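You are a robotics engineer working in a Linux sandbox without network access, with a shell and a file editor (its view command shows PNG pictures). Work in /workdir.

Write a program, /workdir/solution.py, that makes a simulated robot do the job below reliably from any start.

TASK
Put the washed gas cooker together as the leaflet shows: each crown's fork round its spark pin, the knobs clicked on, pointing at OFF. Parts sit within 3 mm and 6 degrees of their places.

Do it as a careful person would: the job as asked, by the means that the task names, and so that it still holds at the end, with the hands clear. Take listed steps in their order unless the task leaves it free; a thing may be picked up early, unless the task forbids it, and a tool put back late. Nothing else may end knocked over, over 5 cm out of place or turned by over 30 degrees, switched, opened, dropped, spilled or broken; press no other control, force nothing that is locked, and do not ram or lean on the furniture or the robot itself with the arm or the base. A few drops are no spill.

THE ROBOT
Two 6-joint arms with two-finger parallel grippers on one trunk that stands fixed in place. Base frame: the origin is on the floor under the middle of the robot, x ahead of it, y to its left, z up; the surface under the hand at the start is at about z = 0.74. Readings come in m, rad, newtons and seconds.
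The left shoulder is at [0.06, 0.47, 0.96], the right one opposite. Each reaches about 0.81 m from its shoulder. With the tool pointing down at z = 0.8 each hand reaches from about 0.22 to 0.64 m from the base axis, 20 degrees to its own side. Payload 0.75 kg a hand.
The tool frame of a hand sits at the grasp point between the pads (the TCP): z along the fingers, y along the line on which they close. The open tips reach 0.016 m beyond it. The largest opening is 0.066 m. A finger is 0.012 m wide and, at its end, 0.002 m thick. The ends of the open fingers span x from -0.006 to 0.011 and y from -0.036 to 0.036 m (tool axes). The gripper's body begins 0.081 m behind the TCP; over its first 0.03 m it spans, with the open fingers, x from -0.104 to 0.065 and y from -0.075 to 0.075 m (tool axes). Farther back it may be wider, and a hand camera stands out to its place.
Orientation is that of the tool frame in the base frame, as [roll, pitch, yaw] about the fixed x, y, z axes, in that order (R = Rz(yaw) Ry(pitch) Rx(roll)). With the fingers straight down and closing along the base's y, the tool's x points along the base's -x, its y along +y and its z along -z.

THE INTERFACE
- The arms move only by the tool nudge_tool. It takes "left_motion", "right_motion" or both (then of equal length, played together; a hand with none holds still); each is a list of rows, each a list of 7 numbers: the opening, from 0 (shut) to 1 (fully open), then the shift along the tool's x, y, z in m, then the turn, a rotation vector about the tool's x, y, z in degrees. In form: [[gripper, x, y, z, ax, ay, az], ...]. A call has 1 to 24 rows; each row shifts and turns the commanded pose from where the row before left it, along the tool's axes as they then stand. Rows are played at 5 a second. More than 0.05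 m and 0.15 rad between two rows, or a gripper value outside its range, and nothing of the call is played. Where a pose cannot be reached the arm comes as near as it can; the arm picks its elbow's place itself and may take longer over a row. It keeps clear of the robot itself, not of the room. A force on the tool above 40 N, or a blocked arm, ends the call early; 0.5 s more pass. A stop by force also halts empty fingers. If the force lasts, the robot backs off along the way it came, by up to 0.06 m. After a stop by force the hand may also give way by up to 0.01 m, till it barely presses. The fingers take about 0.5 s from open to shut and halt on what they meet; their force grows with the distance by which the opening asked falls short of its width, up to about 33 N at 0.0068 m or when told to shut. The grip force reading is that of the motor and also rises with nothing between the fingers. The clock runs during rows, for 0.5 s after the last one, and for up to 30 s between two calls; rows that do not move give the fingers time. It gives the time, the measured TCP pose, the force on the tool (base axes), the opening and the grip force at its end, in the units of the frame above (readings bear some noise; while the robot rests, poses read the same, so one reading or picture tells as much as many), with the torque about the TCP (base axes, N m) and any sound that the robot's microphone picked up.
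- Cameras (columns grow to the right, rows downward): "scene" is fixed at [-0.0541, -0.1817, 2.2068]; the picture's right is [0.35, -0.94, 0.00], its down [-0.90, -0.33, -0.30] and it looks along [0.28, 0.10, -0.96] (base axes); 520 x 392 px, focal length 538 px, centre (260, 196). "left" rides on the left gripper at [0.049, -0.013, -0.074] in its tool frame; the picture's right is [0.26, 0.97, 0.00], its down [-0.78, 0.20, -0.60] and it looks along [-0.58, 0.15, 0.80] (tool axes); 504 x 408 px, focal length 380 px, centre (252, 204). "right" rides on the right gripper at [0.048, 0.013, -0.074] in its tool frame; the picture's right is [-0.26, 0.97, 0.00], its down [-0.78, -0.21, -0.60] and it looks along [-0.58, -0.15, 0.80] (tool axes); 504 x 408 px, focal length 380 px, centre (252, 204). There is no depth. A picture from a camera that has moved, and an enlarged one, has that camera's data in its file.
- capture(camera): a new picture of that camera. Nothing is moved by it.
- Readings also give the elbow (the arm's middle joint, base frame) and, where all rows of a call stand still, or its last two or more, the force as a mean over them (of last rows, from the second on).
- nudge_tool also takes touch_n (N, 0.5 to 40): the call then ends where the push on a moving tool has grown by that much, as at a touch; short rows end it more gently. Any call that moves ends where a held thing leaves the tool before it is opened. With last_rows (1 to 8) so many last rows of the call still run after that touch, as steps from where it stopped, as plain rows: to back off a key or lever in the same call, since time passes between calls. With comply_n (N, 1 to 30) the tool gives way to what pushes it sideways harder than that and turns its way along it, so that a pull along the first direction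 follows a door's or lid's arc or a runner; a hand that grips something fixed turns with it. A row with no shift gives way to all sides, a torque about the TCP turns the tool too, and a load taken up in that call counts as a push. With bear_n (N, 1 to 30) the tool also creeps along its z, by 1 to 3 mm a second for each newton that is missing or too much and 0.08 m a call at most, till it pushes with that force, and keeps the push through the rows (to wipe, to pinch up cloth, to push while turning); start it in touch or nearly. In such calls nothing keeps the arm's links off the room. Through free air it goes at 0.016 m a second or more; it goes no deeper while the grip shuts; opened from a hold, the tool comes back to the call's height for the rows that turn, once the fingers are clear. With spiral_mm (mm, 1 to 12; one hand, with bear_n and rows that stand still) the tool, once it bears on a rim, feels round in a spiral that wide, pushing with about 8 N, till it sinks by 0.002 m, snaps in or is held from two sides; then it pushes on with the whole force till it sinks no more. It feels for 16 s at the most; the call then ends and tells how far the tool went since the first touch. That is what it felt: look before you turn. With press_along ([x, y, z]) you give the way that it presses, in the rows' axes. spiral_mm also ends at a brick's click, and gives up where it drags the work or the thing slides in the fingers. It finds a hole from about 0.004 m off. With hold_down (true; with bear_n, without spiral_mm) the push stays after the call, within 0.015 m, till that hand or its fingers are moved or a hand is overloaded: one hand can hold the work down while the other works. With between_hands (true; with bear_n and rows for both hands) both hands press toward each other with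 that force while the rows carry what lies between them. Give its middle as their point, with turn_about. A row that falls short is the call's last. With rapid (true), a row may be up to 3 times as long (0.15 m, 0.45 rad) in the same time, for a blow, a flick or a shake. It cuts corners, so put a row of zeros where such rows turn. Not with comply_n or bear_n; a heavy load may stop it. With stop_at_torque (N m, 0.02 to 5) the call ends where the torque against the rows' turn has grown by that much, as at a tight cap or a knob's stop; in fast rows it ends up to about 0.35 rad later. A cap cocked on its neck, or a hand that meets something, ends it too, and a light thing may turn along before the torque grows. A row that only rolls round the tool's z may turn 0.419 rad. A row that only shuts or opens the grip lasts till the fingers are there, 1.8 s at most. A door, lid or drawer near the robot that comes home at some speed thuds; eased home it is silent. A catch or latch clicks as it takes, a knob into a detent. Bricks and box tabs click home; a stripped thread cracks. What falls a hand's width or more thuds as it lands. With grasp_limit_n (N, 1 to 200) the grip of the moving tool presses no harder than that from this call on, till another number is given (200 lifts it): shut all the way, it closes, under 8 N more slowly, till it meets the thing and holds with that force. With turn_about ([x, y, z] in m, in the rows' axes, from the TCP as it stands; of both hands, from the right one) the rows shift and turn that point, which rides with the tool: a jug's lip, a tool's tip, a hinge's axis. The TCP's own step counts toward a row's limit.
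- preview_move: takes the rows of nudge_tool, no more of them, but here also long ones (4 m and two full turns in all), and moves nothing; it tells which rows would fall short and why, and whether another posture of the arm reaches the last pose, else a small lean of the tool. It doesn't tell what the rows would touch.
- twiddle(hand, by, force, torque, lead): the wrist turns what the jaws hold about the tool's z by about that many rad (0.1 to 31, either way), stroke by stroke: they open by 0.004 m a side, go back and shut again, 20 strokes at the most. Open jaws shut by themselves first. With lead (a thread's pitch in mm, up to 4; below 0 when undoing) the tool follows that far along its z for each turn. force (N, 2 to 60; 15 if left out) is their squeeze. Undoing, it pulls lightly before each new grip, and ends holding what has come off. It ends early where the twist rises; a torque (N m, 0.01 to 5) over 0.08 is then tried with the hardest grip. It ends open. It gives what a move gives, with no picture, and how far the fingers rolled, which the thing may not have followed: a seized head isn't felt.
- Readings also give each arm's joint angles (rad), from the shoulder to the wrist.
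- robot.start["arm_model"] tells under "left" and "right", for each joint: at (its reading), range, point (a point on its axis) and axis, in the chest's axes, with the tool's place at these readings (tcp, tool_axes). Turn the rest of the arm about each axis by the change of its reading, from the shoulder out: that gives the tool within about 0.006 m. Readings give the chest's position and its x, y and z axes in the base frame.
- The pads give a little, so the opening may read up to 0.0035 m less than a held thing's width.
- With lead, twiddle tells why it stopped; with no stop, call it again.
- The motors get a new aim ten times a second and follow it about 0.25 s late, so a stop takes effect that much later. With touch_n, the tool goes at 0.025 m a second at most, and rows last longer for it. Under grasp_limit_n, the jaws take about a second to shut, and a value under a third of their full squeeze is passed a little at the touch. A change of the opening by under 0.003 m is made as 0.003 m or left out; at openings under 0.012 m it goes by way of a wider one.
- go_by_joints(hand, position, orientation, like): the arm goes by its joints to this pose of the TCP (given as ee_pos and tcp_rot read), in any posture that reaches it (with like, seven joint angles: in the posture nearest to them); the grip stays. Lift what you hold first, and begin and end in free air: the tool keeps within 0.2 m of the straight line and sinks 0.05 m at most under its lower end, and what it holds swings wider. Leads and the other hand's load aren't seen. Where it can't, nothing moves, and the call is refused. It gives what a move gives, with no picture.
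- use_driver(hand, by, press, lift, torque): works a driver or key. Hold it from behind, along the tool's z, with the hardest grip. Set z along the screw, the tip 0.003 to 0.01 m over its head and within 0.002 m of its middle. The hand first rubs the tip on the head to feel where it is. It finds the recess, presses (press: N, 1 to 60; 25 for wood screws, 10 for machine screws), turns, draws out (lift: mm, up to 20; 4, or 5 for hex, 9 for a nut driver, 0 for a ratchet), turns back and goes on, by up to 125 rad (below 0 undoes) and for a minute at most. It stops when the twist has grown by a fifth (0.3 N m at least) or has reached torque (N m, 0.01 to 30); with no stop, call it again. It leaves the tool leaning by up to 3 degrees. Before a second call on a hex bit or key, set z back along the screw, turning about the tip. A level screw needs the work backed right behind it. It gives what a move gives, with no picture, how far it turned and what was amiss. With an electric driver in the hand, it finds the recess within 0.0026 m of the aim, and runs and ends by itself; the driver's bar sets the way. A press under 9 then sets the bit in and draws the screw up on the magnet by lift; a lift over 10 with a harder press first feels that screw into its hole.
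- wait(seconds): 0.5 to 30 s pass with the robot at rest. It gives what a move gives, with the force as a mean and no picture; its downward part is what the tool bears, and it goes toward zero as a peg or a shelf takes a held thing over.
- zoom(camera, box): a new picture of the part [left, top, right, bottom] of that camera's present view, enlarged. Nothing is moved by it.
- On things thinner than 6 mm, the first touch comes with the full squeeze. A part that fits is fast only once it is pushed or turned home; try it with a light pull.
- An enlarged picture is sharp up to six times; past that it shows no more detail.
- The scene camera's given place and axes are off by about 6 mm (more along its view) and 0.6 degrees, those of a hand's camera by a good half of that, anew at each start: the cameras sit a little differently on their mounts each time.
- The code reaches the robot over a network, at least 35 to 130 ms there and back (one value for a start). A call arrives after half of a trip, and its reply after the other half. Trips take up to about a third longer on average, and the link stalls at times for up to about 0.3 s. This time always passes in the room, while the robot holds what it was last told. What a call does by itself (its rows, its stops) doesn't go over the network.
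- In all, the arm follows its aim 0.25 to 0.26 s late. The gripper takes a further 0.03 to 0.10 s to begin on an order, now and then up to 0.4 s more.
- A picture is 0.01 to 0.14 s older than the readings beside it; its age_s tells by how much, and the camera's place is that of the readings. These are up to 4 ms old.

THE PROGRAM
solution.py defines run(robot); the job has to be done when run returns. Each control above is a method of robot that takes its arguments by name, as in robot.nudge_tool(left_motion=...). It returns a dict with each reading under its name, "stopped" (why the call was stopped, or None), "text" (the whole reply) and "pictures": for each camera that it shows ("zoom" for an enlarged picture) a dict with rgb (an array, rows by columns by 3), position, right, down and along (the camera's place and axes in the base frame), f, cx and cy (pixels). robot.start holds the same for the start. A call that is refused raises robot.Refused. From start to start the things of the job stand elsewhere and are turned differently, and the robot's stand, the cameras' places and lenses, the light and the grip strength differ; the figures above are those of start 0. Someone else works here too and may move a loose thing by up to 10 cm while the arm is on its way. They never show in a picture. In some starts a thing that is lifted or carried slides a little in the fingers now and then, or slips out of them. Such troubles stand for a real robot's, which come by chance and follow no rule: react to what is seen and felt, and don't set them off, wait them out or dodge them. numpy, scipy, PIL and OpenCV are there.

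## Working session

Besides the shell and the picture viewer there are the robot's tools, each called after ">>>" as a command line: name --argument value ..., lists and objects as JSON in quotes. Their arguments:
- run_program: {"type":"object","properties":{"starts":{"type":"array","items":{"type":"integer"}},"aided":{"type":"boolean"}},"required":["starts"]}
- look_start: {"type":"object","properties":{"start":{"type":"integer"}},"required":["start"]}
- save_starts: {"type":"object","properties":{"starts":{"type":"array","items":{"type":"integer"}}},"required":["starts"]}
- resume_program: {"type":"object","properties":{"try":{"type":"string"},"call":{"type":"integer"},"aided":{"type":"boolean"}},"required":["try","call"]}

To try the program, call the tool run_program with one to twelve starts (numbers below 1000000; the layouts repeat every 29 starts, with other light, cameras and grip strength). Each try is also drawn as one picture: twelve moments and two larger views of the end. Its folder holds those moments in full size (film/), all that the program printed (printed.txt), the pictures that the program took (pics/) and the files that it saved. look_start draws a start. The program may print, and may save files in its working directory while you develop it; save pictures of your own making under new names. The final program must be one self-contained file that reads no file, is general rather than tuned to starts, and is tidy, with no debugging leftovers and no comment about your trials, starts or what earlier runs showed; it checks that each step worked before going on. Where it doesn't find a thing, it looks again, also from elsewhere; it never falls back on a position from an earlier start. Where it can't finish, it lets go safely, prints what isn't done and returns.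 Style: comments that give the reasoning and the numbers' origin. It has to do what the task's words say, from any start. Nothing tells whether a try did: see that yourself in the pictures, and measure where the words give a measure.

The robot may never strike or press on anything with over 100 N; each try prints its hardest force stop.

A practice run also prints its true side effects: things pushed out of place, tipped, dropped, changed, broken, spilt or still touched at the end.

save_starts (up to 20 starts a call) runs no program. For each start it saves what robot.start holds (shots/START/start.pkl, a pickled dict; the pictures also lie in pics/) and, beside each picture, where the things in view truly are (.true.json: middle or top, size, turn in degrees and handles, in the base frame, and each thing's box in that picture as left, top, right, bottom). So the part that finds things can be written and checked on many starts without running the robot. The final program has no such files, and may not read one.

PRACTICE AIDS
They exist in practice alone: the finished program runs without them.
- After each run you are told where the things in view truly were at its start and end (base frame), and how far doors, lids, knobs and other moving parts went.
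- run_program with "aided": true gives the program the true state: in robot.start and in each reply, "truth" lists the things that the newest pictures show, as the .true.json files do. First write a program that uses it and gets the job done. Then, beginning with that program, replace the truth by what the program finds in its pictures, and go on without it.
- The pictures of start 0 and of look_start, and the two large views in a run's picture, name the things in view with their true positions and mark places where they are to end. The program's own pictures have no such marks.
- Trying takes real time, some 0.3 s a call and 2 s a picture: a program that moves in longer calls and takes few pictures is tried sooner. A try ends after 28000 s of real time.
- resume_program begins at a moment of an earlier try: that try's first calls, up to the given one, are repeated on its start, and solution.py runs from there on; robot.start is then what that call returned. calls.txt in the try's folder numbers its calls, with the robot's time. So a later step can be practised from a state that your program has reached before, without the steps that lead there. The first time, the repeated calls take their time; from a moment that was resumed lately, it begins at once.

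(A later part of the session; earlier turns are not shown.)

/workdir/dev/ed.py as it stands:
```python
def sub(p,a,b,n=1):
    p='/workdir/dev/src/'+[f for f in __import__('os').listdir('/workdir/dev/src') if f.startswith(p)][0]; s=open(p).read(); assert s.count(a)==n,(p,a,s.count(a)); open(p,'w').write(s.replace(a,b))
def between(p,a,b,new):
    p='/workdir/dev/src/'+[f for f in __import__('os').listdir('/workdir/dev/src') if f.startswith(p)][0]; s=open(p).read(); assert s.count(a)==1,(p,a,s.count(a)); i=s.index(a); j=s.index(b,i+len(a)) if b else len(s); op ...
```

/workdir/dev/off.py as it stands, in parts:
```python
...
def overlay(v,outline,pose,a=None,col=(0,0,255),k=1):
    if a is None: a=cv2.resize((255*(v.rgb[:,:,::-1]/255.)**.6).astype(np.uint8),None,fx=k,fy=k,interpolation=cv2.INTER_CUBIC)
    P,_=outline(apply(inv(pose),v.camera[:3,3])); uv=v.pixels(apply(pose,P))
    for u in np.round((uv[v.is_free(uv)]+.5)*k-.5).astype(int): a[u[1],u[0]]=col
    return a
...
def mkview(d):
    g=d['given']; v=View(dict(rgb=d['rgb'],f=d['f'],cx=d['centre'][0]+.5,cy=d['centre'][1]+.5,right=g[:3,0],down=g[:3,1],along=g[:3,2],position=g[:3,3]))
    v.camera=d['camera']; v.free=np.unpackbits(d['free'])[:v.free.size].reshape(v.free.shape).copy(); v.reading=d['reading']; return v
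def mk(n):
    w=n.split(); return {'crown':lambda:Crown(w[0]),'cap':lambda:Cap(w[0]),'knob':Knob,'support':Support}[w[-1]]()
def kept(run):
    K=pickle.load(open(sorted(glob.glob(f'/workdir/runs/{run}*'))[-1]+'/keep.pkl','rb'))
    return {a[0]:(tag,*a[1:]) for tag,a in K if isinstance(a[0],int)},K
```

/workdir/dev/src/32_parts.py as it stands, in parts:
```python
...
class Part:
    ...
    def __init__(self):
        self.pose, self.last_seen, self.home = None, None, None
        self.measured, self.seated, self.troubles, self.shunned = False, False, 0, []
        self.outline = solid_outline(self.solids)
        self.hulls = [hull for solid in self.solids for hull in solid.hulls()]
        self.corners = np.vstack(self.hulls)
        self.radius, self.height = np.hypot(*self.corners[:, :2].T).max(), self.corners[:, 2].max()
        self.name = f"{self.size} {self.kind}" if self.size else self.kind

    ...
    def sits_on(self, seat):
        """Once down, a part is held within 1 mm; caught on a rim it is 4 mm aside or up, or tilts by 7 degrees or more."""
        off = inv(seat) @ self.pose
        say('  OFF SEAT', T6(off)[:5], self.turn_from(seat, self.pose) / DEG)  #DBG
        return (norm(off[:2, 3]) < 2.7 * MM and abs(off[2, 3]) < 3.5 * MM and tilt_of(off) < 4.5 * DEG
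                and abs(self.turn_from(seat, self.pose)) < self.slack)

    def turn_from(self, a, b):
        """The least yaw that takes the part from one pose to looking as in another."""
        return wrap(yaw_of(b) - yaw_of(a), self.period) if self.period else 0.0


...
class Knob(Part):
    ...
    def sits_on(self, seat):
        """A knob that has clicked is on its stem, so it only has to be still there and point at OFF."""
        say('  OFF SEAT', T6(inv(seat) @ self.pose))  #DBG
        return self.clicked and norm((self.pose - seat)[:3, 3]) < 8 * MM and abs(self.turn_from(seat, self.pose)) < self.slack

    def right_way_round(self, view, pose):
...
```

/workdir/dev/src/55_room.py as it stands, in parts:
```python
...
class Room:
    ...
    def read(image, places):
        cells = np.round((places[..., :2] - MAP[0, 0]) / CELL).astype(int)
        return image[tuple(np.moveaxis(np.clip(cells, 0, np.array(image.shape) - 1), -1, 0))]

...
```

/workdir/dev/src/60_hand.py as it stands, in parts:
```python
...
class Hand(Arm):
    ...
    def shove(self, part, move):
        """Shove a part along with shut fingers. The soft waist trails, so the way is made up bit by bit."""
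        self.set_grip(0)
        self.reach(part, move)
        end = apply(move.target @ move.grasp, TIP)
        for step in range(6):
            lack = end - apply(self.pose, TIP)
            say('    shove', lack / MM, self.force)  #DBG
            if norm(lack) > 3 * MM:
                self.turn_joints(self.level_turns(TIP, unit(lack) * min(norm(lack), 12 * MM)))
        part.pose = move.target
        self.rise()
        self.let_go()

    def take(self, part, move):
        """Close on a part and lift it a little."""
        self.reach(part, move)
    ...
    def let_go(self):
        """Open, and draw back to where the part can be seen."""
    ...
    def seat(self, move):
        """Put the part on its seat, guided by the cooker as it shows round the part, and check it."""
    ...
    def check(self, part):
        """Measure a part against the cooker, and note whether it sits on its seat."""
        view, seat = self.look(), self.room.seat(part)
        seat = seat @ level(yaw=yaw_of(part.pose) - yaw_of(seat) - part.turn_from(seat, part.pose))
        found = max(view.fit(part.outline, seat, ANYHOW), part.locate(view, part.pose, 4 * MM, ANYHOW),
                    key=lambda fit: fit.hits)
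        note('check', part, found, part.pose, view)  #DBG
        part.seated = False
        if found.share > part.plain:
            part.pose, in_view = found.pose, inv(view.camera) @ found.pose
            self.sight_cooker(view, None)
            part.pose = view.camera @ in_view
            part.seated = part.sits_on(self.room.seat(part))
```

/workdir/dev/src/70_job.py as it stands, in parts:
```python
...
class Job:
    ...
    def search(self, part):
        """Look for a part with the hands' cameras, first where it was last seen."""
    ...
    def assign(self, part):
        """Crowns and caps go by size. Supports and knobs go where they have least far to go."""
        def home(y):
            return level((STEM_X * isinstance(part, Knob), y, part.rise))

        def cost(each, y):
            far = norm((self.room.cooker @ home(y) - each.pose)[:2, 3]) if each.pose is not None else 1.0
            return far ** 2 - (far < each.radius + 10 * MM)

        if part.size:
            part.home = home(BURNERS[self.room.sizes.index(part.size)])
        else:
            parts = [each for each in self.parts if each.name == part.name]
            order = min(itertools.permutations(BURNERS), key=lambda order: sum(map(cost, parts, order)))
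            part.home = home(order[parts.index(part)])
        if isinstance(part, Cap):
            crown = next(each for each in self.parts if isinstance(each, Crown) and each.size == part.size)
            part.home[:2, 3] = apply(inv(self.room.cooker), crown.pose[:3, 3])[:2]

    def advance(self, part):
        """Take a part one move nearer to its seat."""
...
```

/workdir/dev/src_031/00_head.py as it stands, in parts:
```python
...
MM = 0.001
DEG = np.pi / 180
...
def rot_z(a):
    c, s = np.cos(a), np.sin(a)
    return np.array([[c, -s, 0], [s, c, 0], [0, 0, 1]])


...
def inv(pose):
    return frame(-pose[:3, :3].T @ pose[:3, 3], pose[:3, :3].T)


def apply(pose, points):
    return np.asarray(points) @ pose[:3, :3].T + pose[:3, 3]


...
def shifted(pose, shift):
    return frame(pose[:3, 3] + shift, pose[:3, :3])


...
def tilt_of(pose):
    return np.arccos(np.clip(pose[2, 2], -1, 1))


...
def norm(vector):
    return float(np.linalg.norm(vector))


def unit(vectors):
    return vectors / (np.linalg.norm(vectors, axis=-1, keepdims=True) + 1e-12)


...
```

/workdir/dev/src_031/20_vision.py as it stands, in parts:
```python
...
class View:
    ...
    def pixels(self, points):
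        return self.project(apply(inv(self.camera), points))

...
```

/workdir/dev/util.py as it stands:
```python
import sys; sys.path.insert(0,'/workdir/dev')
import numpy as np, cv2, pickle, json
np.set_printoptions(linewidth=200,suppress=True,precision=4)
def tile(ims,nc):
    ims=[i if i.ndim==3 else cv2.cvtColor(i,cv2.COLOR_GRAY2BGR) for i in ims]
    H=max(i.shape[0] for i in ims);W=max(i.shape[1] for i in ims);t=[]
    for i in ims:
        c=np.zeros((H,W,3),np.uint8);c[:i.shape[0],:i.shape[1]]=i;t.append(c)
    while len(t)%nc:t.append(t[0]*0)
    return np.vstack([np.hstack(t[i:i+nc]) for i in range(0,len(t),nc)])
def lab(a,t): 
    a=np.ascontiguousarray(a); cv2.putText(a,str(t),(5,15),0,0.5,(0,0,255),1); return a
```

```bash
cd /workdir/dev; grep -B2 "OFF SEAT" ../runs/037_start68/log.txt | tr -s ' ' | cut -c1-110 | grep -v '^--' | sed -n '1,21p'; cat src/40_calib.py; cat src/20_vision.py
```

```text
 [24/c116] check small crown share 0.57 hits 221 [ 1.6 -0.4 -1.3 1. -1. -0.8]
 [25/c116] cooker share 0.79 hits 102 [ 0.2 0.6 -0.1 0.1 -0. -0.1]
 OFF SEAT [ 0.2 -0.2 -0.3 0.2 -0.5] -0.16
 [35/c189] check medium crown share 0.53 hits 187 [ 0.6 0.1 -2.2 1.8 -1.4 1. ]
 [36/c189] cooker share 0.77 hits 194 [-0.5 0.4 -0. 0. 0.2 0.1]
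 OFF SEAT [ 0.6 0.1 -0.5 0.2 -0.3] 3.25
 [48/c270] check large crown share 0.53 hits 171 [ 0.6 -0.7 -1.3 -0.3 -1.4 1.2]
 [49/c270] cooker share 0.71 hits 143 [-0. 0.4 -0.2 0.2 -0.3 -0.1]
 OFF SEAT [-0.4 1. 0.6 1.4 -0.8] 1.28
 [50/c274] check medium crown share 0.57 hits 228 [ 1.3 2.5 -4.6 2. -2.2 -1.6]
 [51/c274] cooker share 0.74 hits 169 [ 0.9 -0.5 0.1 -0.1 -0.5 0. ]
 OFF SEAT [ 2.8 1.9 -4.7 2.2 -3.1] 1.68
 [52/c276] check medium crown share 0.50 hits 198 [-0.9 -1.6 0.5 -2.7 1.3 1.3]
 [53/c276] cooker share 0.70 hits 134 [ 0.5 -0.7 0.9 0.2 -0.3 -0.1]
 OFF SEAT [ 2.2 -0.7 -4. -0.2 -2.2] 2.84
 [60/c310] check medium crown share 0.61 hits 209 [ 1. 0. -2.4 0.8 -1.9 1.5]
 [61/c310] cooker share 0.73 hits 101 [ 0.4 -0.1 0.4 0.1 -0.5 0.1]
 OFF SEAT [-0.5 -0.8 -0.8 0.1 -1. ] 1.34
 [62/c312] check medium crown share 0.56 hits 223 [ 2.2 2.4 -4.1 2.4 -1.7 -0.3]
 [63/c312] cooker share 0.68 hits 148 [ 0.4 -0.4 -0.2 -0.2 -0.3 0. ]
 OFF SEAT [ 2.2 1.2 -4.6 2.3 -3.1] 1.12
# ---------------------------------------------------------------- calibration

def find_mount(arm, view):
    """The camera's true pose in the hand, from where the open fingers show."""
    view.camera = arm.nominal_mount
    outline = finger_outline(arm.width)
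    steps = np.arange(-9, 9.1, 1.5) * MM
    guesses = [frame(shift) for shift in itertools.product(steps, repeat=3)]
    start = guesses[view.match(outline, guesses, 2.0).argmax()]
    # The mount is off by about 3 mm and a quarter of a degree.
    found = view.fit(outline, frame(), [3 * MM] * 3 + [0.25 * DEG] * 3, start, (8, 6, 5, 4, 3, 3, 2, 2))
    found.pose = inv(found.pose) @ arm.nominal_mount
    return found


class Calibration:
    """A Kalman filter over the cooker's place and both arms' errors, fed with
    pictures of the cooker from the hands."""

    COOKER_SPREAD = np.array([15 * MM, 15 * MM, 3 * MM, 1.5 * DEG])
    # What a single view departs from the model by: play in the joints, noise in the readings.
    VIEW_SPREAD = np.array([0.5 * MM] * 3 + [0.2 * DEG] * 3)

    def __init__(self, arms):
        self.arms = arms
        self.restart(level((0, 0, TABLE_GUESS + COOKER_HEIGHT)))

    def restart(self, cooker):
        self._enter(np.r_[cooker[:3, 3], yaw_of(cooker), 0 * ARM_ERRORS, 0 * ARM_ERRORS])
        self.forget()

    def forget(self):
        self.covariance = np.diag(np.r_[self.COOKER_SPREAD, ARM_ERRORS, ARM_ERRORS] ** 2)

    def _enter(self, state):
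        self.state = state
        for arm in self.arms:
            arm.errors = state[self._slots(arm)]

    def anchor(self):
        """Keep the cooker where it is reckoned to be, so that all further news goes to the arms."""
        links = self.covariance[:, :4]
        self.covariance = self.covariance - links @ np.linalg.solve(links[:4], links.T)

    @property
    def cooker(self):
        return level(self.state[:3], self.state[3])

    def _slots(self, arm):
        return 4 + len(ARM_ERRORS) * self.arms.index(arm) + np.arange(len(ARM_ERRORS))

    def _cooker_in_hand(self, arm, reading, state):
        return inv(arm.actual(reading, state[self._slots(arm)])) @ level(state[:3], state[3])

    def update(self, arm, view, outline, wide=False):
        """Fit the cooker in a view from `arm`. If it fits, learn from it and move the
        view's camera to where the fit shows it to be."""
        expected = self._cooker_in_hand(arm, view.reading, self.state)
        slopes = np.zeros((6, len(self.state)))
        for k in np.r_[:4, self._slots(arm)]:
            nudged = self.state + 1e-5 * np.eye(len(self.state))[k]
            slopes[:, k] = to_twist(inv(expected) @ self._cooker_in_hand(arm, view.reading, nudged)) / 1e-5
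        spread = slopes @ self.covariance @ slopes.T + spread_at(expected, self.VIEW_SPREAD)
        cooker = self.cooker
        view.camera = cooker @ inv(expected) @ arm.mount
        if wide:
            # Before calibration the camera may look 10 degrees amiss.
            turns = np.arange(-13, 13.1, 0.5) * DEG
            guesses = [view.camera @ from_twist([0, 0, depth, 0, 0, roll]) for roll in np.arange(-6, 7, 2) * DEG
                       for depth in (-10 * MM, 0, 10 * MM)]
            pans = np.tile(np.eye(4), (len(turns) ** 2, 1, 1))
            pans[:, :3, :3] = Rotation.from_rotvec([(a, b, 0) for a in turns for b in turns]).as_matrix()
            guesses = np.concatenate([g @ pans @ inv(view.camera) @ cooker for g in guesses])
            scores = view.match(outline, guesses, 2.5)
            fits = [view.fit(outline, cooker, 4 * spread, guesses[k], (10, 8, 6, 5, 4, 3, 3, 2, 2))
                    for k in np.argsort(-scores)[:12:2]]
        else:
            guesses = grid(cooker, 4 * MM, 0.5 * MM)
            starts = (cooker, guesses[view.match(outline, guesses, 1.0).argmax()])
            fits = [view.fit(outline, cooker, 4 * spread, start, (5, 4, 3, 3, 2, 2)) for start in starts]
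        # Edge points err alike by about 2 pixels, hence the factors of 4.
        found = max(fits, key=lambda fit: fit.hits)
        found.good = found.hits > 15 and found.share > 0.3
        if found.good:
            after = np.linalg.inv(np.linalg.inv(spread) + found.information / 4)
            gain = self.covariance @ slopes.T @ np.linalg.inv(spread)
            self._enter(self.state + gain @ to_twist(inv(cooker) @ found.pose))
            self.covariance = self.covariance - gain @ (spread - after) @ gain.T
            view.camera = self.cooker @ inv(found.pose) @ view.camera
        return found


# ---------------------------------------------------------------- fitting edges

class View:
    """A picture with its camera. An outline is a function of the eye's place in a
    thing's own frame that gives points on the visible edges and their directions."""

    def __init__(self, picture):
        self.rgb, self.f = np.asarray(picture["rgb"]), picture["f"]
        self.centre = np.array([picture["cx"], picture["cy"]]) - 0.5
        axes = np.array([picture["right"], picture["down"], picture["along"]]).T
        self.given = frame(picture["position"], Rotation.from_matrix(axes).as_matrix())
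        self.camera = self.given
        self.free = np.zeros(self.rgb.shape[:2], np.uint8)
        self.free[3:-3, 3:-3] = 1
        # The root evens out the contrast between black parts and bright steel.
        image = cv2.GaussianBlur(16 * np.sqrt(self.rgb.astype(np.float32) + 4), (0, 0), 0.8)
        self.gx = cv2.Sobel(image, cv2.CV_32F, 1, 0) / 8
        self.gy = cv2.Sobel(image, cv2.CV_32F, 0, 1) / 8
        self.fields = {}

    def project(self, points):
        """Pixels of points given in the camera's frame."""
        return self.centre + self.f * points[..., :2] / np.maximum(points[..., 2:], 1e-3)

    def pixels(self, points):
        return self.project(apply(inv(self.camera), points))

    def on_plane(self, pixels, height):
        rays = np.c_[(np.atleast_2d(pixels) - self.centre) / self.f, np.ones(np.size(pixels) // 2)]
        rays = rays @ self.camera[:3, :3].T
        return self.camera[:3, 3] + rays * (height - self.camera[2, 3]) / rays[:, 2:]

    def sample(self, image, pixels):
        if not pixels.size:
            return np.zeros(pixels.shape[:2] + image.shape[2:])
        return cv2.remap(image, pixels.astype(np.float32), None, cv2.INTER_LINEAR)

    def is_free(self, pixels):
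        return self.sample(self.free, pixels[None])[0] > 0

    def hide(self, points, margin=3):
        """Mask out the hull of these points (base frame) as standing in the way."""
        local = apply(inv(self.camera), points)
        pixels = self.project(local[local[:, 2] > 0.005])
        if len(pixels) > 2:
            hull = cv2.convexHull(np.clip(pixels, -5000, 5000).round().astype(np.int32))
            cv2.fillConvexPoly(self.free, hull, 0)
            cv2.polylines(self.free, [hull], True, 0, 2 * margin + 1)
        self.fields = {}

    def scale(self, pose):
        """Pixels per metre at this place."""
        return self.f / norm(pose[:3, 3] - self.camera[:3, 3])

    def brightness(self, points):
        """The median grey value at those of the points that are in view."""
        pixels = self.pixels(points)
        values = self.sample(self.rgb, pixels[None])[0][self.is_free(pixels)]
        return float(np.median(values)) if len(values) else np.nan

    def _trace(self, local, directions):
        pixels = self.project(local)
        return pixels, unit(self.project(local + 1e-4 * directions) - pixels)

    def match(self, outline, poses, blur):
        """For each pose, how well edges in the picture run along the outline (about 0 to 1)."""
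        if blur not in self.fields:
            power = (self.gx ** 2 + self.gy ** 2).mean(2) + 2.5 ** 2
            doubled = np.dstack([(self.gy ** 2 - self.gx ** 2).mean(2), (-2 * self.gx * self.gy).mean(2)])
            self.fields[blur] = cv2.GaussianBlur(doubled * (self.free / power)[..., None], (0, 0), blur)
        poses = inv(self.camera) @ np.array(poses)
        points, directions = outline(inv(poses[len(poses) // 2])[:3, 3])
        if not len(points):
            return np.zeros(len(poses))
        scores = []
        for batch in np.array_split(poses.astype(np.float32), len(poses) // 500 + 1):
            axes = batch[:, :3, :3].transpose(0, 2, 1)
            pixels, t = self._trace(points @ axes + batch[:, None, :3, 3], directions @ axes)
            got = self.sample(self.fields[blur], pixels)
            scores.append((got[..., 0] * (t[..., 0] ** 2 - t[..., 1] ** 2)
                           + got[..., 1] * 2 * t[..., 0] * t[..., 1]).mean(1))
        return np.concatenate(scores)

    def edges(self, pixels, along, reach):
        """The offset across `along` to the likeliest edge near each pixel, and its weight."""
        across = np.stack([along[:, 1], -along[:, 0]], 1)
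        steps = np.arange(-reach - 1, reach + 1.01, 0.5)
        slope = 0
        for side in (-1.5, 0, 1.5):
            at = (pixels + side * along)[:, None] + steps[None, :, None] * across[:, None]
            slope = slope + (self.sample(self.gx, at) * across[:, 0, None, None]
                             + self.sample(self.gy, at) * across[:, 1, None, None]) / 3
        slope = np.sqrt((slope ** 2).mean(2))
        a, b, c = slope[:, :-2], slope[:, 1:-1], slope[:, 2:]
        weight = np.where((b > a) & (b >= c) & (b > 1), b * b / (b * b + 9), 0)
        offset = steps[1:-1] + 0.25 * np.clip((a - c) / np.minimum(a - 2 * b + c, -1e-6), -1, 1)
        best = np.arange(len(b)), (weight * np.exp(-0.5 * (offset / (0.6 * reach)) ** 2)).argmax(1)
        return across, offset[best], weight[best]

    def fit(self, outline, prior, spread, start=None, reaches=(6, 5, 4, 3, 3, 2, 2)):
        """Pull a pose onto the picture's edges.

        `spread` is the covariance of the pose about `prior` (or its six standard
        deviations) in the thing's own frame; `reaches` are the search widths in
        pixels, one for each round."""
        spread = np.diag(np.square(spread)) if np.ndim(spread) == 1 else spread
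        stiffness = np.linalg.inv(spread)
        pose = prior if start is None else start
        for reach in reaches:
            seen = inv(self.camera) @ pose
            points, directions = outline(inv(seen)[:3, 3])
            local = apply(seen, points)
            pixels, along = self._trace(local, directions @ seen[:3, :3].T)
            keep = self.is_free(pixels) & (local[:, 2] > 0.02)
            if keep.sum() < 8:
                return Fit(pose, np.zeros((6, 6)), 0.0, 0.0)
            points, local = points[keep], local[keep]
            across, offset, weight = self.edges(pixels[keep], along[keep], reach)
            pull = np.c_[across, -(across * local[:, :2]).sum(1) / local[:, 2]] * self.f / local[:, 2:]
            pull = pull @ seen[:3, :3]
            slopes = np.c_[pull, np.cross(points, pull)]
            away, step = to_twist(inv(prior) @ pose), np.zeros(6)
            for _ in range(5):
                trust = weight / (1 + ((offset - slopes @ step) / (0.3 * reach)) ** 2)
                information = slopes.T @ (slopes * trust[:, None])
                step = np.linalg.solve(information + stiffness, slopes.T @ (trust * offset) - stiffness @ away)
            pose = pose @ from_twist(step)
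        hits = (weight * (np.abs(offset - slopes @ step) < 1)).sum()
        return Fit(pose, information, hits, hits / len(weight))


class Fit:
    """A fitted pose. `hits` counts the outline's points that lie within a pixel of
    an edge, weighted by contrast; `share` is their part of those in view."""

    def __init__(self, pose, information, hits, share):
        self.pose, self.information, self.hits, self.share = pose, information, hits, share
        # For telling models apart: up to 35 % of an outline meets edges by chance.
        self.merit = hits - 0.35 * hits / max(share, 1e-6)


def grid(pose, reach, step):
    """Poses shifted over a level square round `pose`."""
    steps = np.arange(-reach, reach + step / 2, step)
    poses = np.tile(pose, (len(steps) ** 2, 1, 1))
    poses[:, :2, 3] += np.array(list(itertools.product(steps, steps)))
    return poses


def ring(centre, radius, count):
    """Points of a level circle, their directions and their outward normals."""
    angles = (np.arange(count) + 0.5) * 2 * np.pi / count
    out = np.c_[np.cos(angles), np.sin(angles), np.zeros(count)]
    return np.asarray(centre) + radius * out, np.cross(UP, out), out


def circle(centre, radius, count, eye=None, facing=0.0, rise=0.0):
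    """A level circle. With an eye, only where the wall at it faces the eye; the
    wall's normal rises by `rise` for a cone, and a negative radius looks inward."""
    points, directions, out = ring(centre, abs(radius), count)
    if eye is None:
        return points, directions
    normals = unit(np.sign(radius) * out + rise * UP)
    keep = (normals * unit(eye - points)).sum(1) > facing
    return points[keep], directions[keep]


def line(a, b, count):
    a, b = np.array(a, float), np.array(b, float)
    return a + np.outer((np.arange(count) + 0.5) / count, b - a), np.tile(unit(b - a), (count, 1))


def rod(a, b, radius, count, eye):
    """The two sides of a round rod, as the eye sees them."""
    points, directions = line(a, b, count)
    toward = eye - a - directions[0] * ((eye - a) @ directions[0])
    sine = radius / norm(toward)
    side = np.cross(directions[0], unit(toward)) * np.sqrt(max(0, 1 - sine ** 2))
    return [(points + radius * (sine * unit(toward) + s * side), directions) for s in (1, -1)]


def joined(edges):
    return np.vstack([e[0] for e in edges]), np.vstack([e[1] for e in edges])
```

```bash
cd /workdir/dev; cat ov.py; cat off.py; python - <<'EOF'
from off import *
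N,K=kept('037_start68')
tiles=[]
for n in (50,52,60,62):
    tag,name,pose,prior,v,tr=N[n]
    a=cv2.imread(f'/workdir/runs/037_start68/o{n:03d}.jpg')
    c=v.pixels(pose[:3,3]+[0,0,.012]).astype(int); x=np.clip(c[0]-110,0,284); y=np.clip(c[1]-100,0,208)
    tiles.append(cv2.resize(a[y:y+200,x:x+220],None,fx=2.6,fy=2.6,interpolation=cv2.INTER_CUBIC))
cv2.imwrite('a.png',np.vstack([np.hstack(tiles[:2]),np.hstack(tiles[2:])]))
EOF
```

```text
import sys,cv2,glob; sys.path.insert(0,'/workdir/dev')
from util import *
d=sorted(glob.glob('/workdir/runs/'+sys.argv[1]+'*'))[-1]; ids=[]
for a in sys.argv[3:]:
    ids+=list(range(int(a.split('-')[0]),int(a.split('-')[-1])+1))
cv2.imwrite('/workdir/dev/a.png',tile([cv2.imread(f'{d}/o{i:03d}.jpg') for i in ids],int(sys.argv[2])))
from util import *
import glob,time
exec(''.join(l for f in sorted(glob.glob('/workdir/dev/src/*.py')) for l in open(f) if not l.rstrip().endswith('#DBG')))
class Fake:
    def __init__(s,start): s.start=start
def NOM(h): return frame([.0486,.0129*(1 if h=='right' else -1),-.0738],Rotation.from_euler('xyz',[-36.65,0,90+14.83*(1 if h=='right' else -1)],degrees=True).as_matrix())
def overlay(v,outline,pose,a=None,col=(0,0,255),k=1):
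    if a is None: a=cv2.resize((255*(v.rgb[:,:,::-1]/255.)**.6).astype(np.uint8),None,fx=k,fy=k,interpolation=cv2.INTER_CUBIC)
    P,_=outline(apply(inv(pose),v.camera[:3,3])); uv=v.pixels(apply(pose,P))
    for u in np.round((uv[v.is_free(uv)]+.5)*k-.5).astype(int): a[u[1],u[0]]=col
    return a
def T6(p): return (to_twist(p)*[1e3,1e3,1e3,57.3,57.3,57.3]).round(1)
def mkview(d):
    g=d['given']; v=View(dict(rgb=d['rgb'],f=d['f'],cx=d['centre'][0]+.5,cy=d['centre'][1]+.5,right=g[:3,0],down=g[:3,1],along=g[:3,2],position=g[:3,3]))
    v.camera=d['camera']; v.free=np.unpackbits(d['free'])[:v.free.size].reshape(v.free.shape).copy(); v.reading=d['reading']; return v
def mk(n):
    w=n.split(); return {'crown':lambda:Crown(w[0]),'cap':lambda:Cap(w[0]),'knob':Knob,'support':Support}[w[-1]]()
def kept(run):
    K=pickle.load(open(sorted(glob.glob(f'/workdir/runs/{run}*'))[-1]+'/keep.pkl','rb'))
    return {a[0]:(tag,*a[1:]) for tag,a in K if isinstance(a[0],int)},KTraceback (most recent call last):
  File "<stdin>", line 7, in <module>
AttributeError: 'dict' object has no attribute 'pixels'
```

View /workdir/dev/a.png

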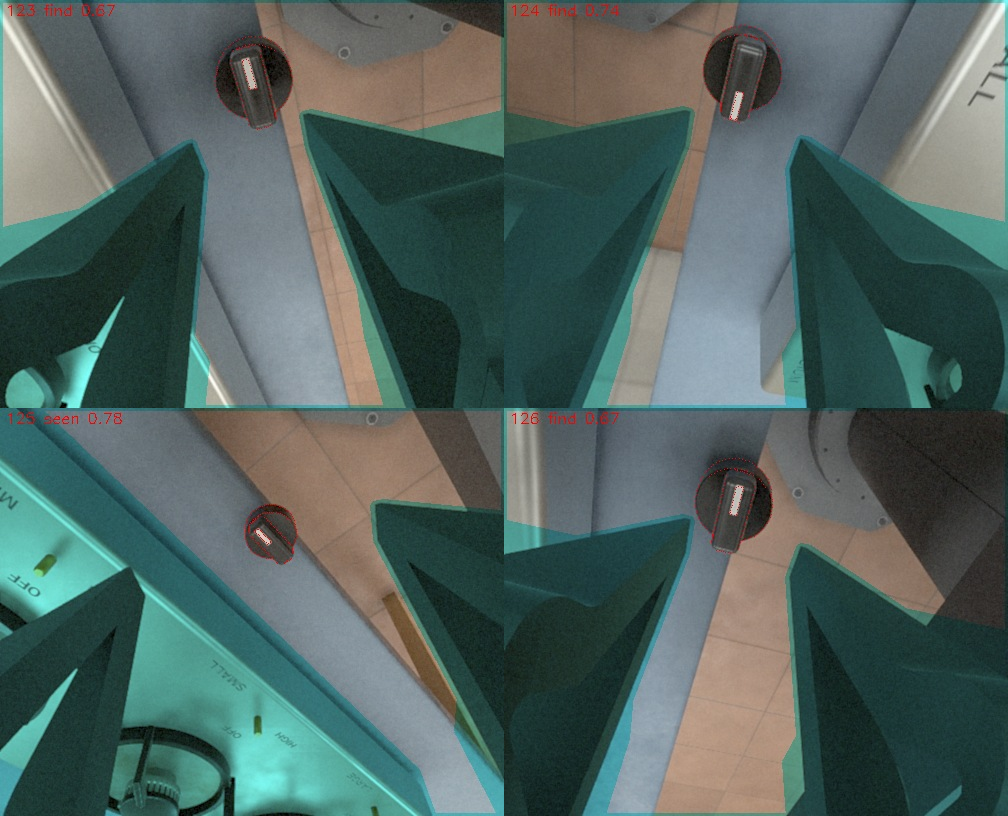

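```bash
cd /workdir/dev; python - <<'EOF'
from off import *
N,K=kept('037_start68')
tiles=[]
for n in (50,52,60,62):
    tag,name,pose,prior,v,tr=N[n]; v=mkview(v); p=mk(name)
    a=overlay(v,p.outline,pose,k=3)
    c=v.pixels(pose[:3,3]+[0,0,.012]).astype(int); x=np.clip(c[0]-100,0,304); y=np.clip(c[1]-85,0,238)
    tiles.append(a[3*y:3*y+510,3*x:3*x+600]); print(n,np.linalg.norm(pose[:3,3]-v.camera[:3,3]))
cv2.imwrite('a.png',np.vstack([np.hstack(tiles[:2]),np.hstack(tiles[2:])]))
EOF
```

```text
50 0.209919017223139
52 0.20387432142657994
60 0.16649446964001346
62 0.2078055858504825
```

View /workdir/dev/a.png

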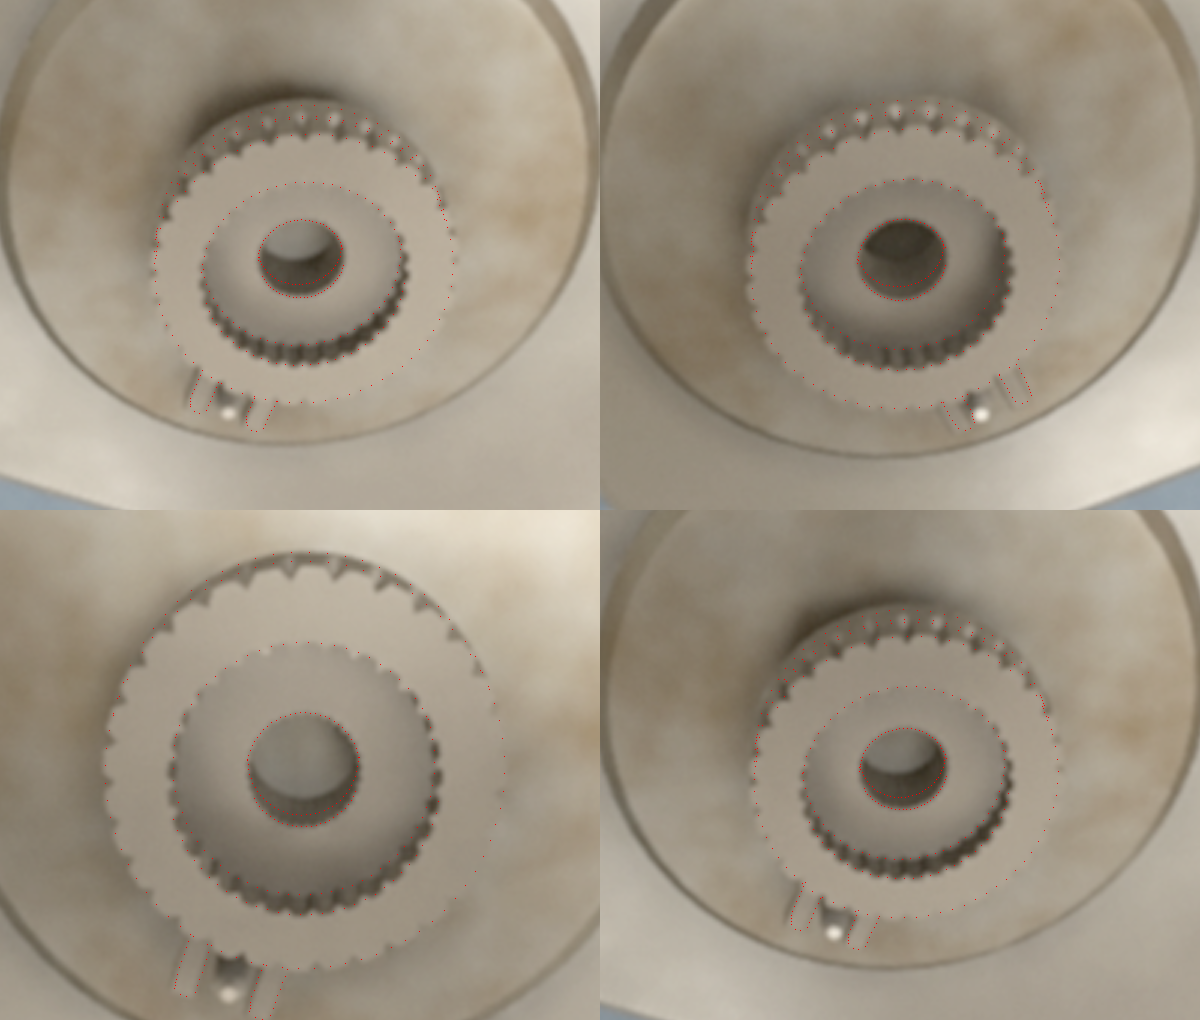

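```bash
cd /workdir/dev; cat > t62.py <<'EOF'
from off import *
import re,collections,sys
rows=collections.defaultdict(list)
Z=dict(crown=.815,cap=.826,support=.821,knob=.813)
for d in sorted(sum((glob.glob(f'/workdir/runs/{r}_start*') for r in sys.argv[1:]),[])):
    run=d.split('/')[-1]; N,K=kept(run); L=open(d+'/log.txt').read().split('\n')
    for i,l in enumerate(L):
        if 'OFF SEAT' not in l: continue
        m=re.search(r'\[(\d+)/c\d+\] check',L[i-2])
        if not m: continue
        n=int(m[1]); tag,name,pose,prior,v,tr=N[n]; kind=name.split()[-1]
        off=np.array(re.sub(r'[\[\]]',' ',l.split('SEAT')[1]).split(),float)
        ray=unit(v['camera'][:3,3]-pose[:3,3]); dist=norm(v['camera'][:3,3]-pose[:3,3])
        c=[x for x in tr or [] if kind in x['name'] and np.linalg.norm(np.array(x['centre'][:2])-pose[:2,3])<.02]
        ok=abs(c[0]['centre'][2]-Z[kind])<.0012 and c[0]['tilt']<2 if c else None
        cy=np.radians([x for x in tr if 'cooker' in x['name']][0]['yaw']+90) if tr and any('cooker' in x['name'] for x in tr) else 0
        r=rot_z(cy).T@ray; o=off[:3]+r/r[2]*np.clip(-off[2],0,6)
        rows[kind].append((run,n,ok,dist,off,o))
for k,R in rows.items():
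    for nm,sel in (('near',[r for r in R if r[2] and r[3]<.19]),('far',[r for r in R if r[2] and r[3]>=.19])):
        a=np.array([[np.hypot(*r[4][:2]),r[4][2],np.hypot(*r[5][:2]),np.hypot(*r[4][3:5]),abs(r[4][5])] for r in sel])
        if len(a): print(k,nm,len(a),'lat,z,lat2,tilt,yaw: min/50/95/max',np.percentile(a,[0,50,95,100],axis=0).T.round(1).tolist())
    for r in R:
        if r[2] is False: print('   NOT SEATED',r[0],r[1],k,r[4])
        elif k!='knob' and (np.hypot(*r[5][:2])>2.7 or r[5][2]>3.5 or np.hypot(*r[4][3:5])>4.5): print('   false',r[0],r[1],k,r[2],r[4],r[5].round(1))
EOF
python t62.py 027 028 029 031 034 036 037
```

```text
Traceback (most recent call last):
  File "/workdir/dev/t62.py", line 11, in <module>
    n=int(m[1]); tag,name,pose,prior,v,tr=N[n]; kind=name.split()[-1]
                                                     ^^^^^^^^^^
AttributeError: 'NoneType' object has no attribute 'split'
```

```bash
cd /workdir/dev; sed -i 's/n=int(m\[1\]); tag,name,pose,prior,v,tr=N\[n\]; kind=name.split()\[-1\]/n=int(m[1]); tag,name,pose,prior,v,tr=N[n]\n        if tag!="check": continue\n        kind=name.split()[-1]/' t62.py; python t62.py 028 029 031 034 036 037
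```

```text
crown near 156 lat,z,lat2,tilt,yaw: min/50/95/max [[0.1, 0.6, 1.3, 1.7], [-1.9, -0.1, 0.5, 0.8], [0.1, 0.7, 1.3, 1.8], [0.1, 1.0, 2.0, 4.1], [0.0, 0.8, 3.9, 18.3]]
crown far 178 lat,z,lat2,tilt,yaw: min/50/95/max [[0.1, 0.9, 3.1, 3.9], [-5.1, -0.4, 1.0, 1.4], [0.1, 0.7, 1.3, 1.7], [0.1, 1.0, 3.5, 3.9], [0.0, 1.0, 3.1, 6.0]]
   NOT SEATED 029_start7 35 crown [ 0.2  -0.    3.2   2.1  -8.7  -8.68]
   NOT SEATED 029_start7 37 crown [  0.7    0.2    3.1    2.2   -8.6  -12.18]
   NOT SEATED 029_start7 39 crown [ 1.1  -0.    3.5   2.1  -9.5  -9.52]
   NOT SEATED 037_start66 42 crown [  1.5   -0.1    3.5   -2.7  -11.8    7.19]
   NOT SEATED 037_start66 44 crown [  2.5   -1.8    1.6   -7.4  -12.2    5.84]
   NOT SEATED 037_start66 46 crown [  2.4   -0.1    1.3   -3.2  -11.9    5.35]
cap near 263 lat,z,lat2,tilt,yaw: min/50/95/max [[0.0, 1.2, 2.7, 3.4], [-2.0, 0.1, 1.2, 2.0], [0.1, 1.2, 2.7, 3.4], [0.2, 1.6, 3.6, 7.6], [0.0, 0.0, 0.0, 0.0]]
cap far 164 lat,z,lat2,tilt,yaw: min/50/95/max [[0.0, 1.1, 2.5, 5.0], [-2.5, 0.2, 1.1, 1.9], [0.0, 1.1, 2.5, 5.0], [0.0, 1.4, 2.9, 4.4], [0.0, 0.0, 0.0, 0.0]]
   false 028_start6 151 cap True [-1.3 -3.   1.5 -2.1  3.5  0. ] [-1.3 -3.   1.5]
   false 029_start11 70 cap True [-3.   0.8 -0.8 -0.1 -2.8  0. ] [-3.2  0.7  0. ]
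   false 029_start11 72 cap True [-2.4  0.8 -0.7  0.5 -4.   0. ] [-2.7  0.7  0. ]
   false 029_start11 82 cap True [-2.4  0.8 -0.8  0.6 -3.7  0. ] [-2.8  0.7  0. ]
   false 029_start11 152 cap True [-2.2  0.9 -1.1  0.7 -4.1  0. ] [-2.8  0.7  0. ]
   false 029_start12 157 cap True [ 0.  -5.   0.4 -1.4 -2.9  0. ] [ 0.  -5.   0.4]
   NOT SEATED 029_start19 90 cap [ -9.9 -15.6   5.4   0.   -0.7   0. ]
   NOT SEATED 029_start19 92 cap [ -9.8 -16.3   5.7   0.   -0.5   0. ]
   NOT SEATED 029_start19 94 cap [ -9.4 -15.9   5.5   0.3  -1.9   0. ]
   false 029_start7 61 cap True [1.4 1.4 1.1 3.  3.6 0. ] [1.4 1.4 1.1]
   NOT SEATED 029_start9 100 cap [-2.2  0.9  2.7  6.4  1.4  0. ]
   NOT SEATED 029_start9 102 cap [-2.2  0.9  3.3  6.2  2.8  0. ]
   NOT SEATED 029_start9 104 cap [-1.8  1.1  3.1  5.7  3.   0. ]
   false 031_start23 79 cap True [-0.2 -2.7  0.3 -0.5 -1.5  0. ] [-0.2 -2.7  0.3]
   false 034_start13 69 cap True [-1.6 -3.   0.2 -2.5 -0.2  0. ] [-1.6 -3.   0.2]
   false 034_start13 71 cap True [-1.4 -2.7 -0.2 -1.9 -1.3  0. ] [-1.5 -2.8  0. ]
   false 034_start13 73 cap True [-0.9 -2.6 -1.1  0.7 -2.5  0. ] [-1.5 -2.5  0. ]
   false 034_start26 60 cap True [ 2.1 -2.1 -0.6 -1.8 -2.1  0. ] [ 1.8 -2.2  0. ]
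   false 036_start57 84 cap True [-1.6 -2.3  1.   0.2 -3.1  0. ] [-1.6 -2.3  1. ]
   false 036_start57 86 cap True [-2.5 -1.2  1.5  0.1 -3.   0. ] [-2.5 -1.2  1.5]
   false 036_start57 88 cap True [ 2.2 -2.3 -0.  -1.7 -0.8  0. ] [ 2.2 -2.3  0. ]
   false 036_start57 100 cap True [-1.5 -0.5  1.6  6.9  3.3  0. ] [-1.5 -0.5  1.6]
   false 036_start57 104 cap True [ 2.6 -1.   0.1  0.3 -2.2  0. ] [ 2.6 -1.   0.1]
   false 036_start57 106 cap True [ 3.1 -1.  -0.1 -1.9 -1.2  0. ] [ 3. -1.  0.]
   false 037_start60 56 cap True [-1.  -2.6  1.2 -2.6  2.1  0. ] [-1.  -2.6  1.2]
   NOT SEATED 037_start64 64 cap [-5.  -0.8  4.4  1.8  4.5  0. ]
   NOT SEATED 037_start64 66 cap [-4.7 -0.9  4.8 10.   5.1  0. ]
   NOT SEATED 037_start64 68 cap [-4.  -0.9  3.2  8.1  5.   0. ]
   false 037_start68 188 cap True [-0.7 -2.6 -0.3 -3.6  0.3  0. ] [-0.8 -2.7  0. ]
support far 403 lat,z,lat2,tilt,yaw: min/50/95/max [[0.1, 1.0, 2.0, 3.2], [-1.2, 1.0, 2.5, 4.2], [0.1, 1.0, 2.0, 3.2], [0.0, 0.5, 0.9, 2.5], [0.0, 0.3, 1.1, 2.1]]
   false 028_start6 107 support True [ 1.3   0.6   3.8  -0.9  -0.3   0.85] [1.3 0.6 3.8]
   false 029_start12 112 support True [ 0.3  -3.2   1.9  -0.8  -1.1  -1.67] [ 0.3 -3.2  1.9]
   NOT SEATED 029_start18 90 support [-1.1  -0.6  -0.4  -1.4   1.2  -0.63]
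   NOT SEATED 029_start18 108 support [ 0.3   3.3   1.7  -2.3   4.6   1.69]
   NOT SEATED 029_start18 110 support [ 0.5   3.9   4.3  -1.    3.3   1.85]
   false 029_start18 118 support True [ 1.6   0.5   4.2   1.4  -0.2   2.04] [1.6 0.5 4.2]
   NOT SEATED 029_start9 126 support [-0.1   2.5   2.4  -0.9   1.1   0.53]
   NOT SEATED 029_start9 144 support [-0.1   2.9   2.6  -1.3   1.5   0.55]
   NOT SEATED 029_start9 146 support [-0.5   2.4   4.   -1.    1.    0.76]
   false 037_start71 110 support True [-2.3  0.8 -1.2  1.9  1.7  0.7] [-2.9  1.3  0. ]
knob near 134 lat,z,lat2,tilt,yaw: min/50/95/max [[0.0, 0.8, 1.9, 4.3], [-3.3, 0.4, 2.0, 2.6], [0.0, 0.8, 1.9, 4.3], [0.1, 0.9, 1.7, 3.6], [0.0, 1.3, 3.8, 5.0]]
knob far 271 lat,z,lat2,tilt,yaw: min/50/95/max [[0.1, 1.0, 3.4, 4.1], [-3.6, 0.3, 2.6, 3.4], [0.2, 1.0, 3.5, 4.1], [0.1, 1.1, 3.7, 5.7], [0.0, 1.4, 3.4, 6.3]]
```

```bash
cd /workdir/dev; python - <<'EOF'
from ed import *
sub('60','''            part.pose = view.camera @ in_view
            part.seated = part.sits_on(self.room.seat(part))''','''            # Blur narrows it, so that it may seem up to 3 % too far; but it cannot lie below its seat.
            ray = view.camera[:3, :3] @ in_view[:3, 3]
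            sunk = np.clip((seat - view.camera @ in_view)[2, 3] / -ray[2], 0, 0.03)
            part.pose = shifted(view.camera @ in_view, -sunk * ray)
            part.seated = part.sits_on(self.room.seat(part))''')
sub('60','''        self.let_go()
        self.check(part)
''','''        self.let_go()
        part.seatings += 1
        self.check(part)
''')
sub('32','''        self.measured, self.seated, self.troubles, self.shunned = False, False, 0, []
''','''        self.measured, self.seated = False, False
        self.seatings, self.troubles, self.shunned = 0, 0, []
''')
sub('32','''        return (norm(off[:2, 3]) < 2.7 * MM and abs(off[2, 3]) < 3.5 * MM and tilt_of(off) < 4.5 * DEG
                and abs(self.turn_from(seat, self.pose)) < self.slack)
''','''        return self.within_limits(norm(off[:2, 3]) / (2.7 * MM), off[2, 3] / (3.5 * MM), tilt_of(off) / (4.5 * DEG),
                                  self.turn_from(seat, self.pose) / self.slack)

    def within_limits(self, *shares):
        """A small fault that stays the same however often the part is seated lies in the measuring."""
        return max(np.abs(shares)) < np.clip(0.8 + 0.2 * self.seatings, 1, 1.6)
''')
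sub('32','''        return self.clicked and norm((self.pose - seat)[:3, 3]) < 8 * MM and abs(self.turn_from(seat, self.pose)) < self.slack
''','''        return self.clicked and self.within_limits(norm((self.pose - seat)[:3, 3]) / (8 * MM),
                                                   self.turn_from(seat, self.pose) / self.slack)
''')
sub('70','''        if isinstance(part, Cap):
            crown = next(each for each in self.parts if isinstance(each, Crown) and each.size == part.size)
            part.home[:2, 3] = apply(inv(self.room.cooker), crown.pose[:3, 3])[:2]
''','''        if isinstance(part, Cap):
            # The crown's play in its socket is about as large as the error in measuring it.
            crown = next(each for each in self.parts if isinstance(each, Crown) and each.size == part.size)
            part.home[:2, 3] = (part.home + inv(self.room.cooker) @ crown.pose)[:2, 3] / 2
''')
EOF
sed -n '1,200p' t18.py
```

```text
from off import *
import json
rng=np.random.default_rng(int(sys.argv[1])); rnd=int(sys.argv[1])>0
def mk(n):
    w=n.split(); return {'crown':lambda:Crown(w[0]),'cap':lambda:Cap(w[0]),'knob':Knob,'support':Support}[w[-1]]()
F=[]
for s in range(int(sys.argv[2]),int(sys.argv[3])):
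    th={}
    for c in ['scene','left','right']:
        for t in json.load(open(f'shots/{s}/pics/000_{c}.true.json'))['things']: th[(t['name'],tuple(t['centre']))]=t
    rob=Fake(pickle.load(open(f'shots/{s}/start.pkl','rb'))); arms=[Arm(rob,x) for x in('left','right')]; cal=Calibration(arms); parts=[]
    for t in th.values():
        if 'cooker' in t['name']: cal.restart(level(t['centre'][:2]+[.798],(t['yaw']+90)*DEG)@level([.0125,0,0]))
        elif 'leaf' not in t['name']:
            p=mk(t['name']); yaw=(t['yaw']+90)*DEG; p.pose=level(t['centre'][:2]+[.74],yaw)@level([-.0055*(p.kind=='crown'),0,0],rng.uniform(0,7)*rnd); parts.append(p)
    room=Room(cal,parts); room.bare[:]=1; room.bare[MAP[...,0]<.25]=0; room.bare[MAP[...,0]>.66]=0; o=f'{s} n{len(parts)}:'; t0=time.time()
    for kind in('crown','cap','pot support','knob'):
        ps=[p for p in parts if p.kind==kind]; ys=sorted(BURNERS,key=lambda y:apply(cal.cooker,[0,y,0])[1]); ps.sort(key=lambda p:p.pose[1,3])
        for k,p in enumerate(ps):
            y=BURNERS[['large','small','medium'].index(p.size)] if p.size else ys[k]
            p.home=level([STEM_X*(kind=='knob'),y,p.rise]); o+=' '+kind[-2:]
            for it in range(4):
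                a=min(arms,key=lambda a:norm(a.shoulder-p.pose[:3,3])); d=p.pose[:3,3]-a.shoulder
                info=f"{s} {p.name} it{it} at {p.pose[:2,3].round(2)} d={norm(d[:2]):.3f} off={wrap(yaw_of(p.pose)-np.arctan2(d[1],d[0]),np.pi)/DEG:.0f} back={apply(inv(cal.cooker),p.pose[:3,3])[:2].round(2)}"
                try: m,fin=plan(room,arms,p)
                except Trouble: F.append('FAIL '+info+str([int(np.isfinite(Hold(room,a,p,g).costs(p.pose[:3,3])).sum()) for g in p.grips])); p.pose=room.seat(p); break
                lean=np.arccos(-m.grasp[2,2])/DEG
                if m.cost>9 or it>1: F.append(info+f' cost {m.cost:.1f} lean {lean:.0f} grip{[*p.grips,*p.shoves].index(m.grip)} {fin}')
                o+=f"{m.arm.side[0].upper()}{lean:.0f}"+('' if fin else 'ct'[int(m.target[2,3]<.76)]); p.pose=m.target
                if fin: break
    if len(sys.argv)>4: print(o,f'{time.time()-t0:.0f}s',flush=True)
print('\n'.join(F))
```

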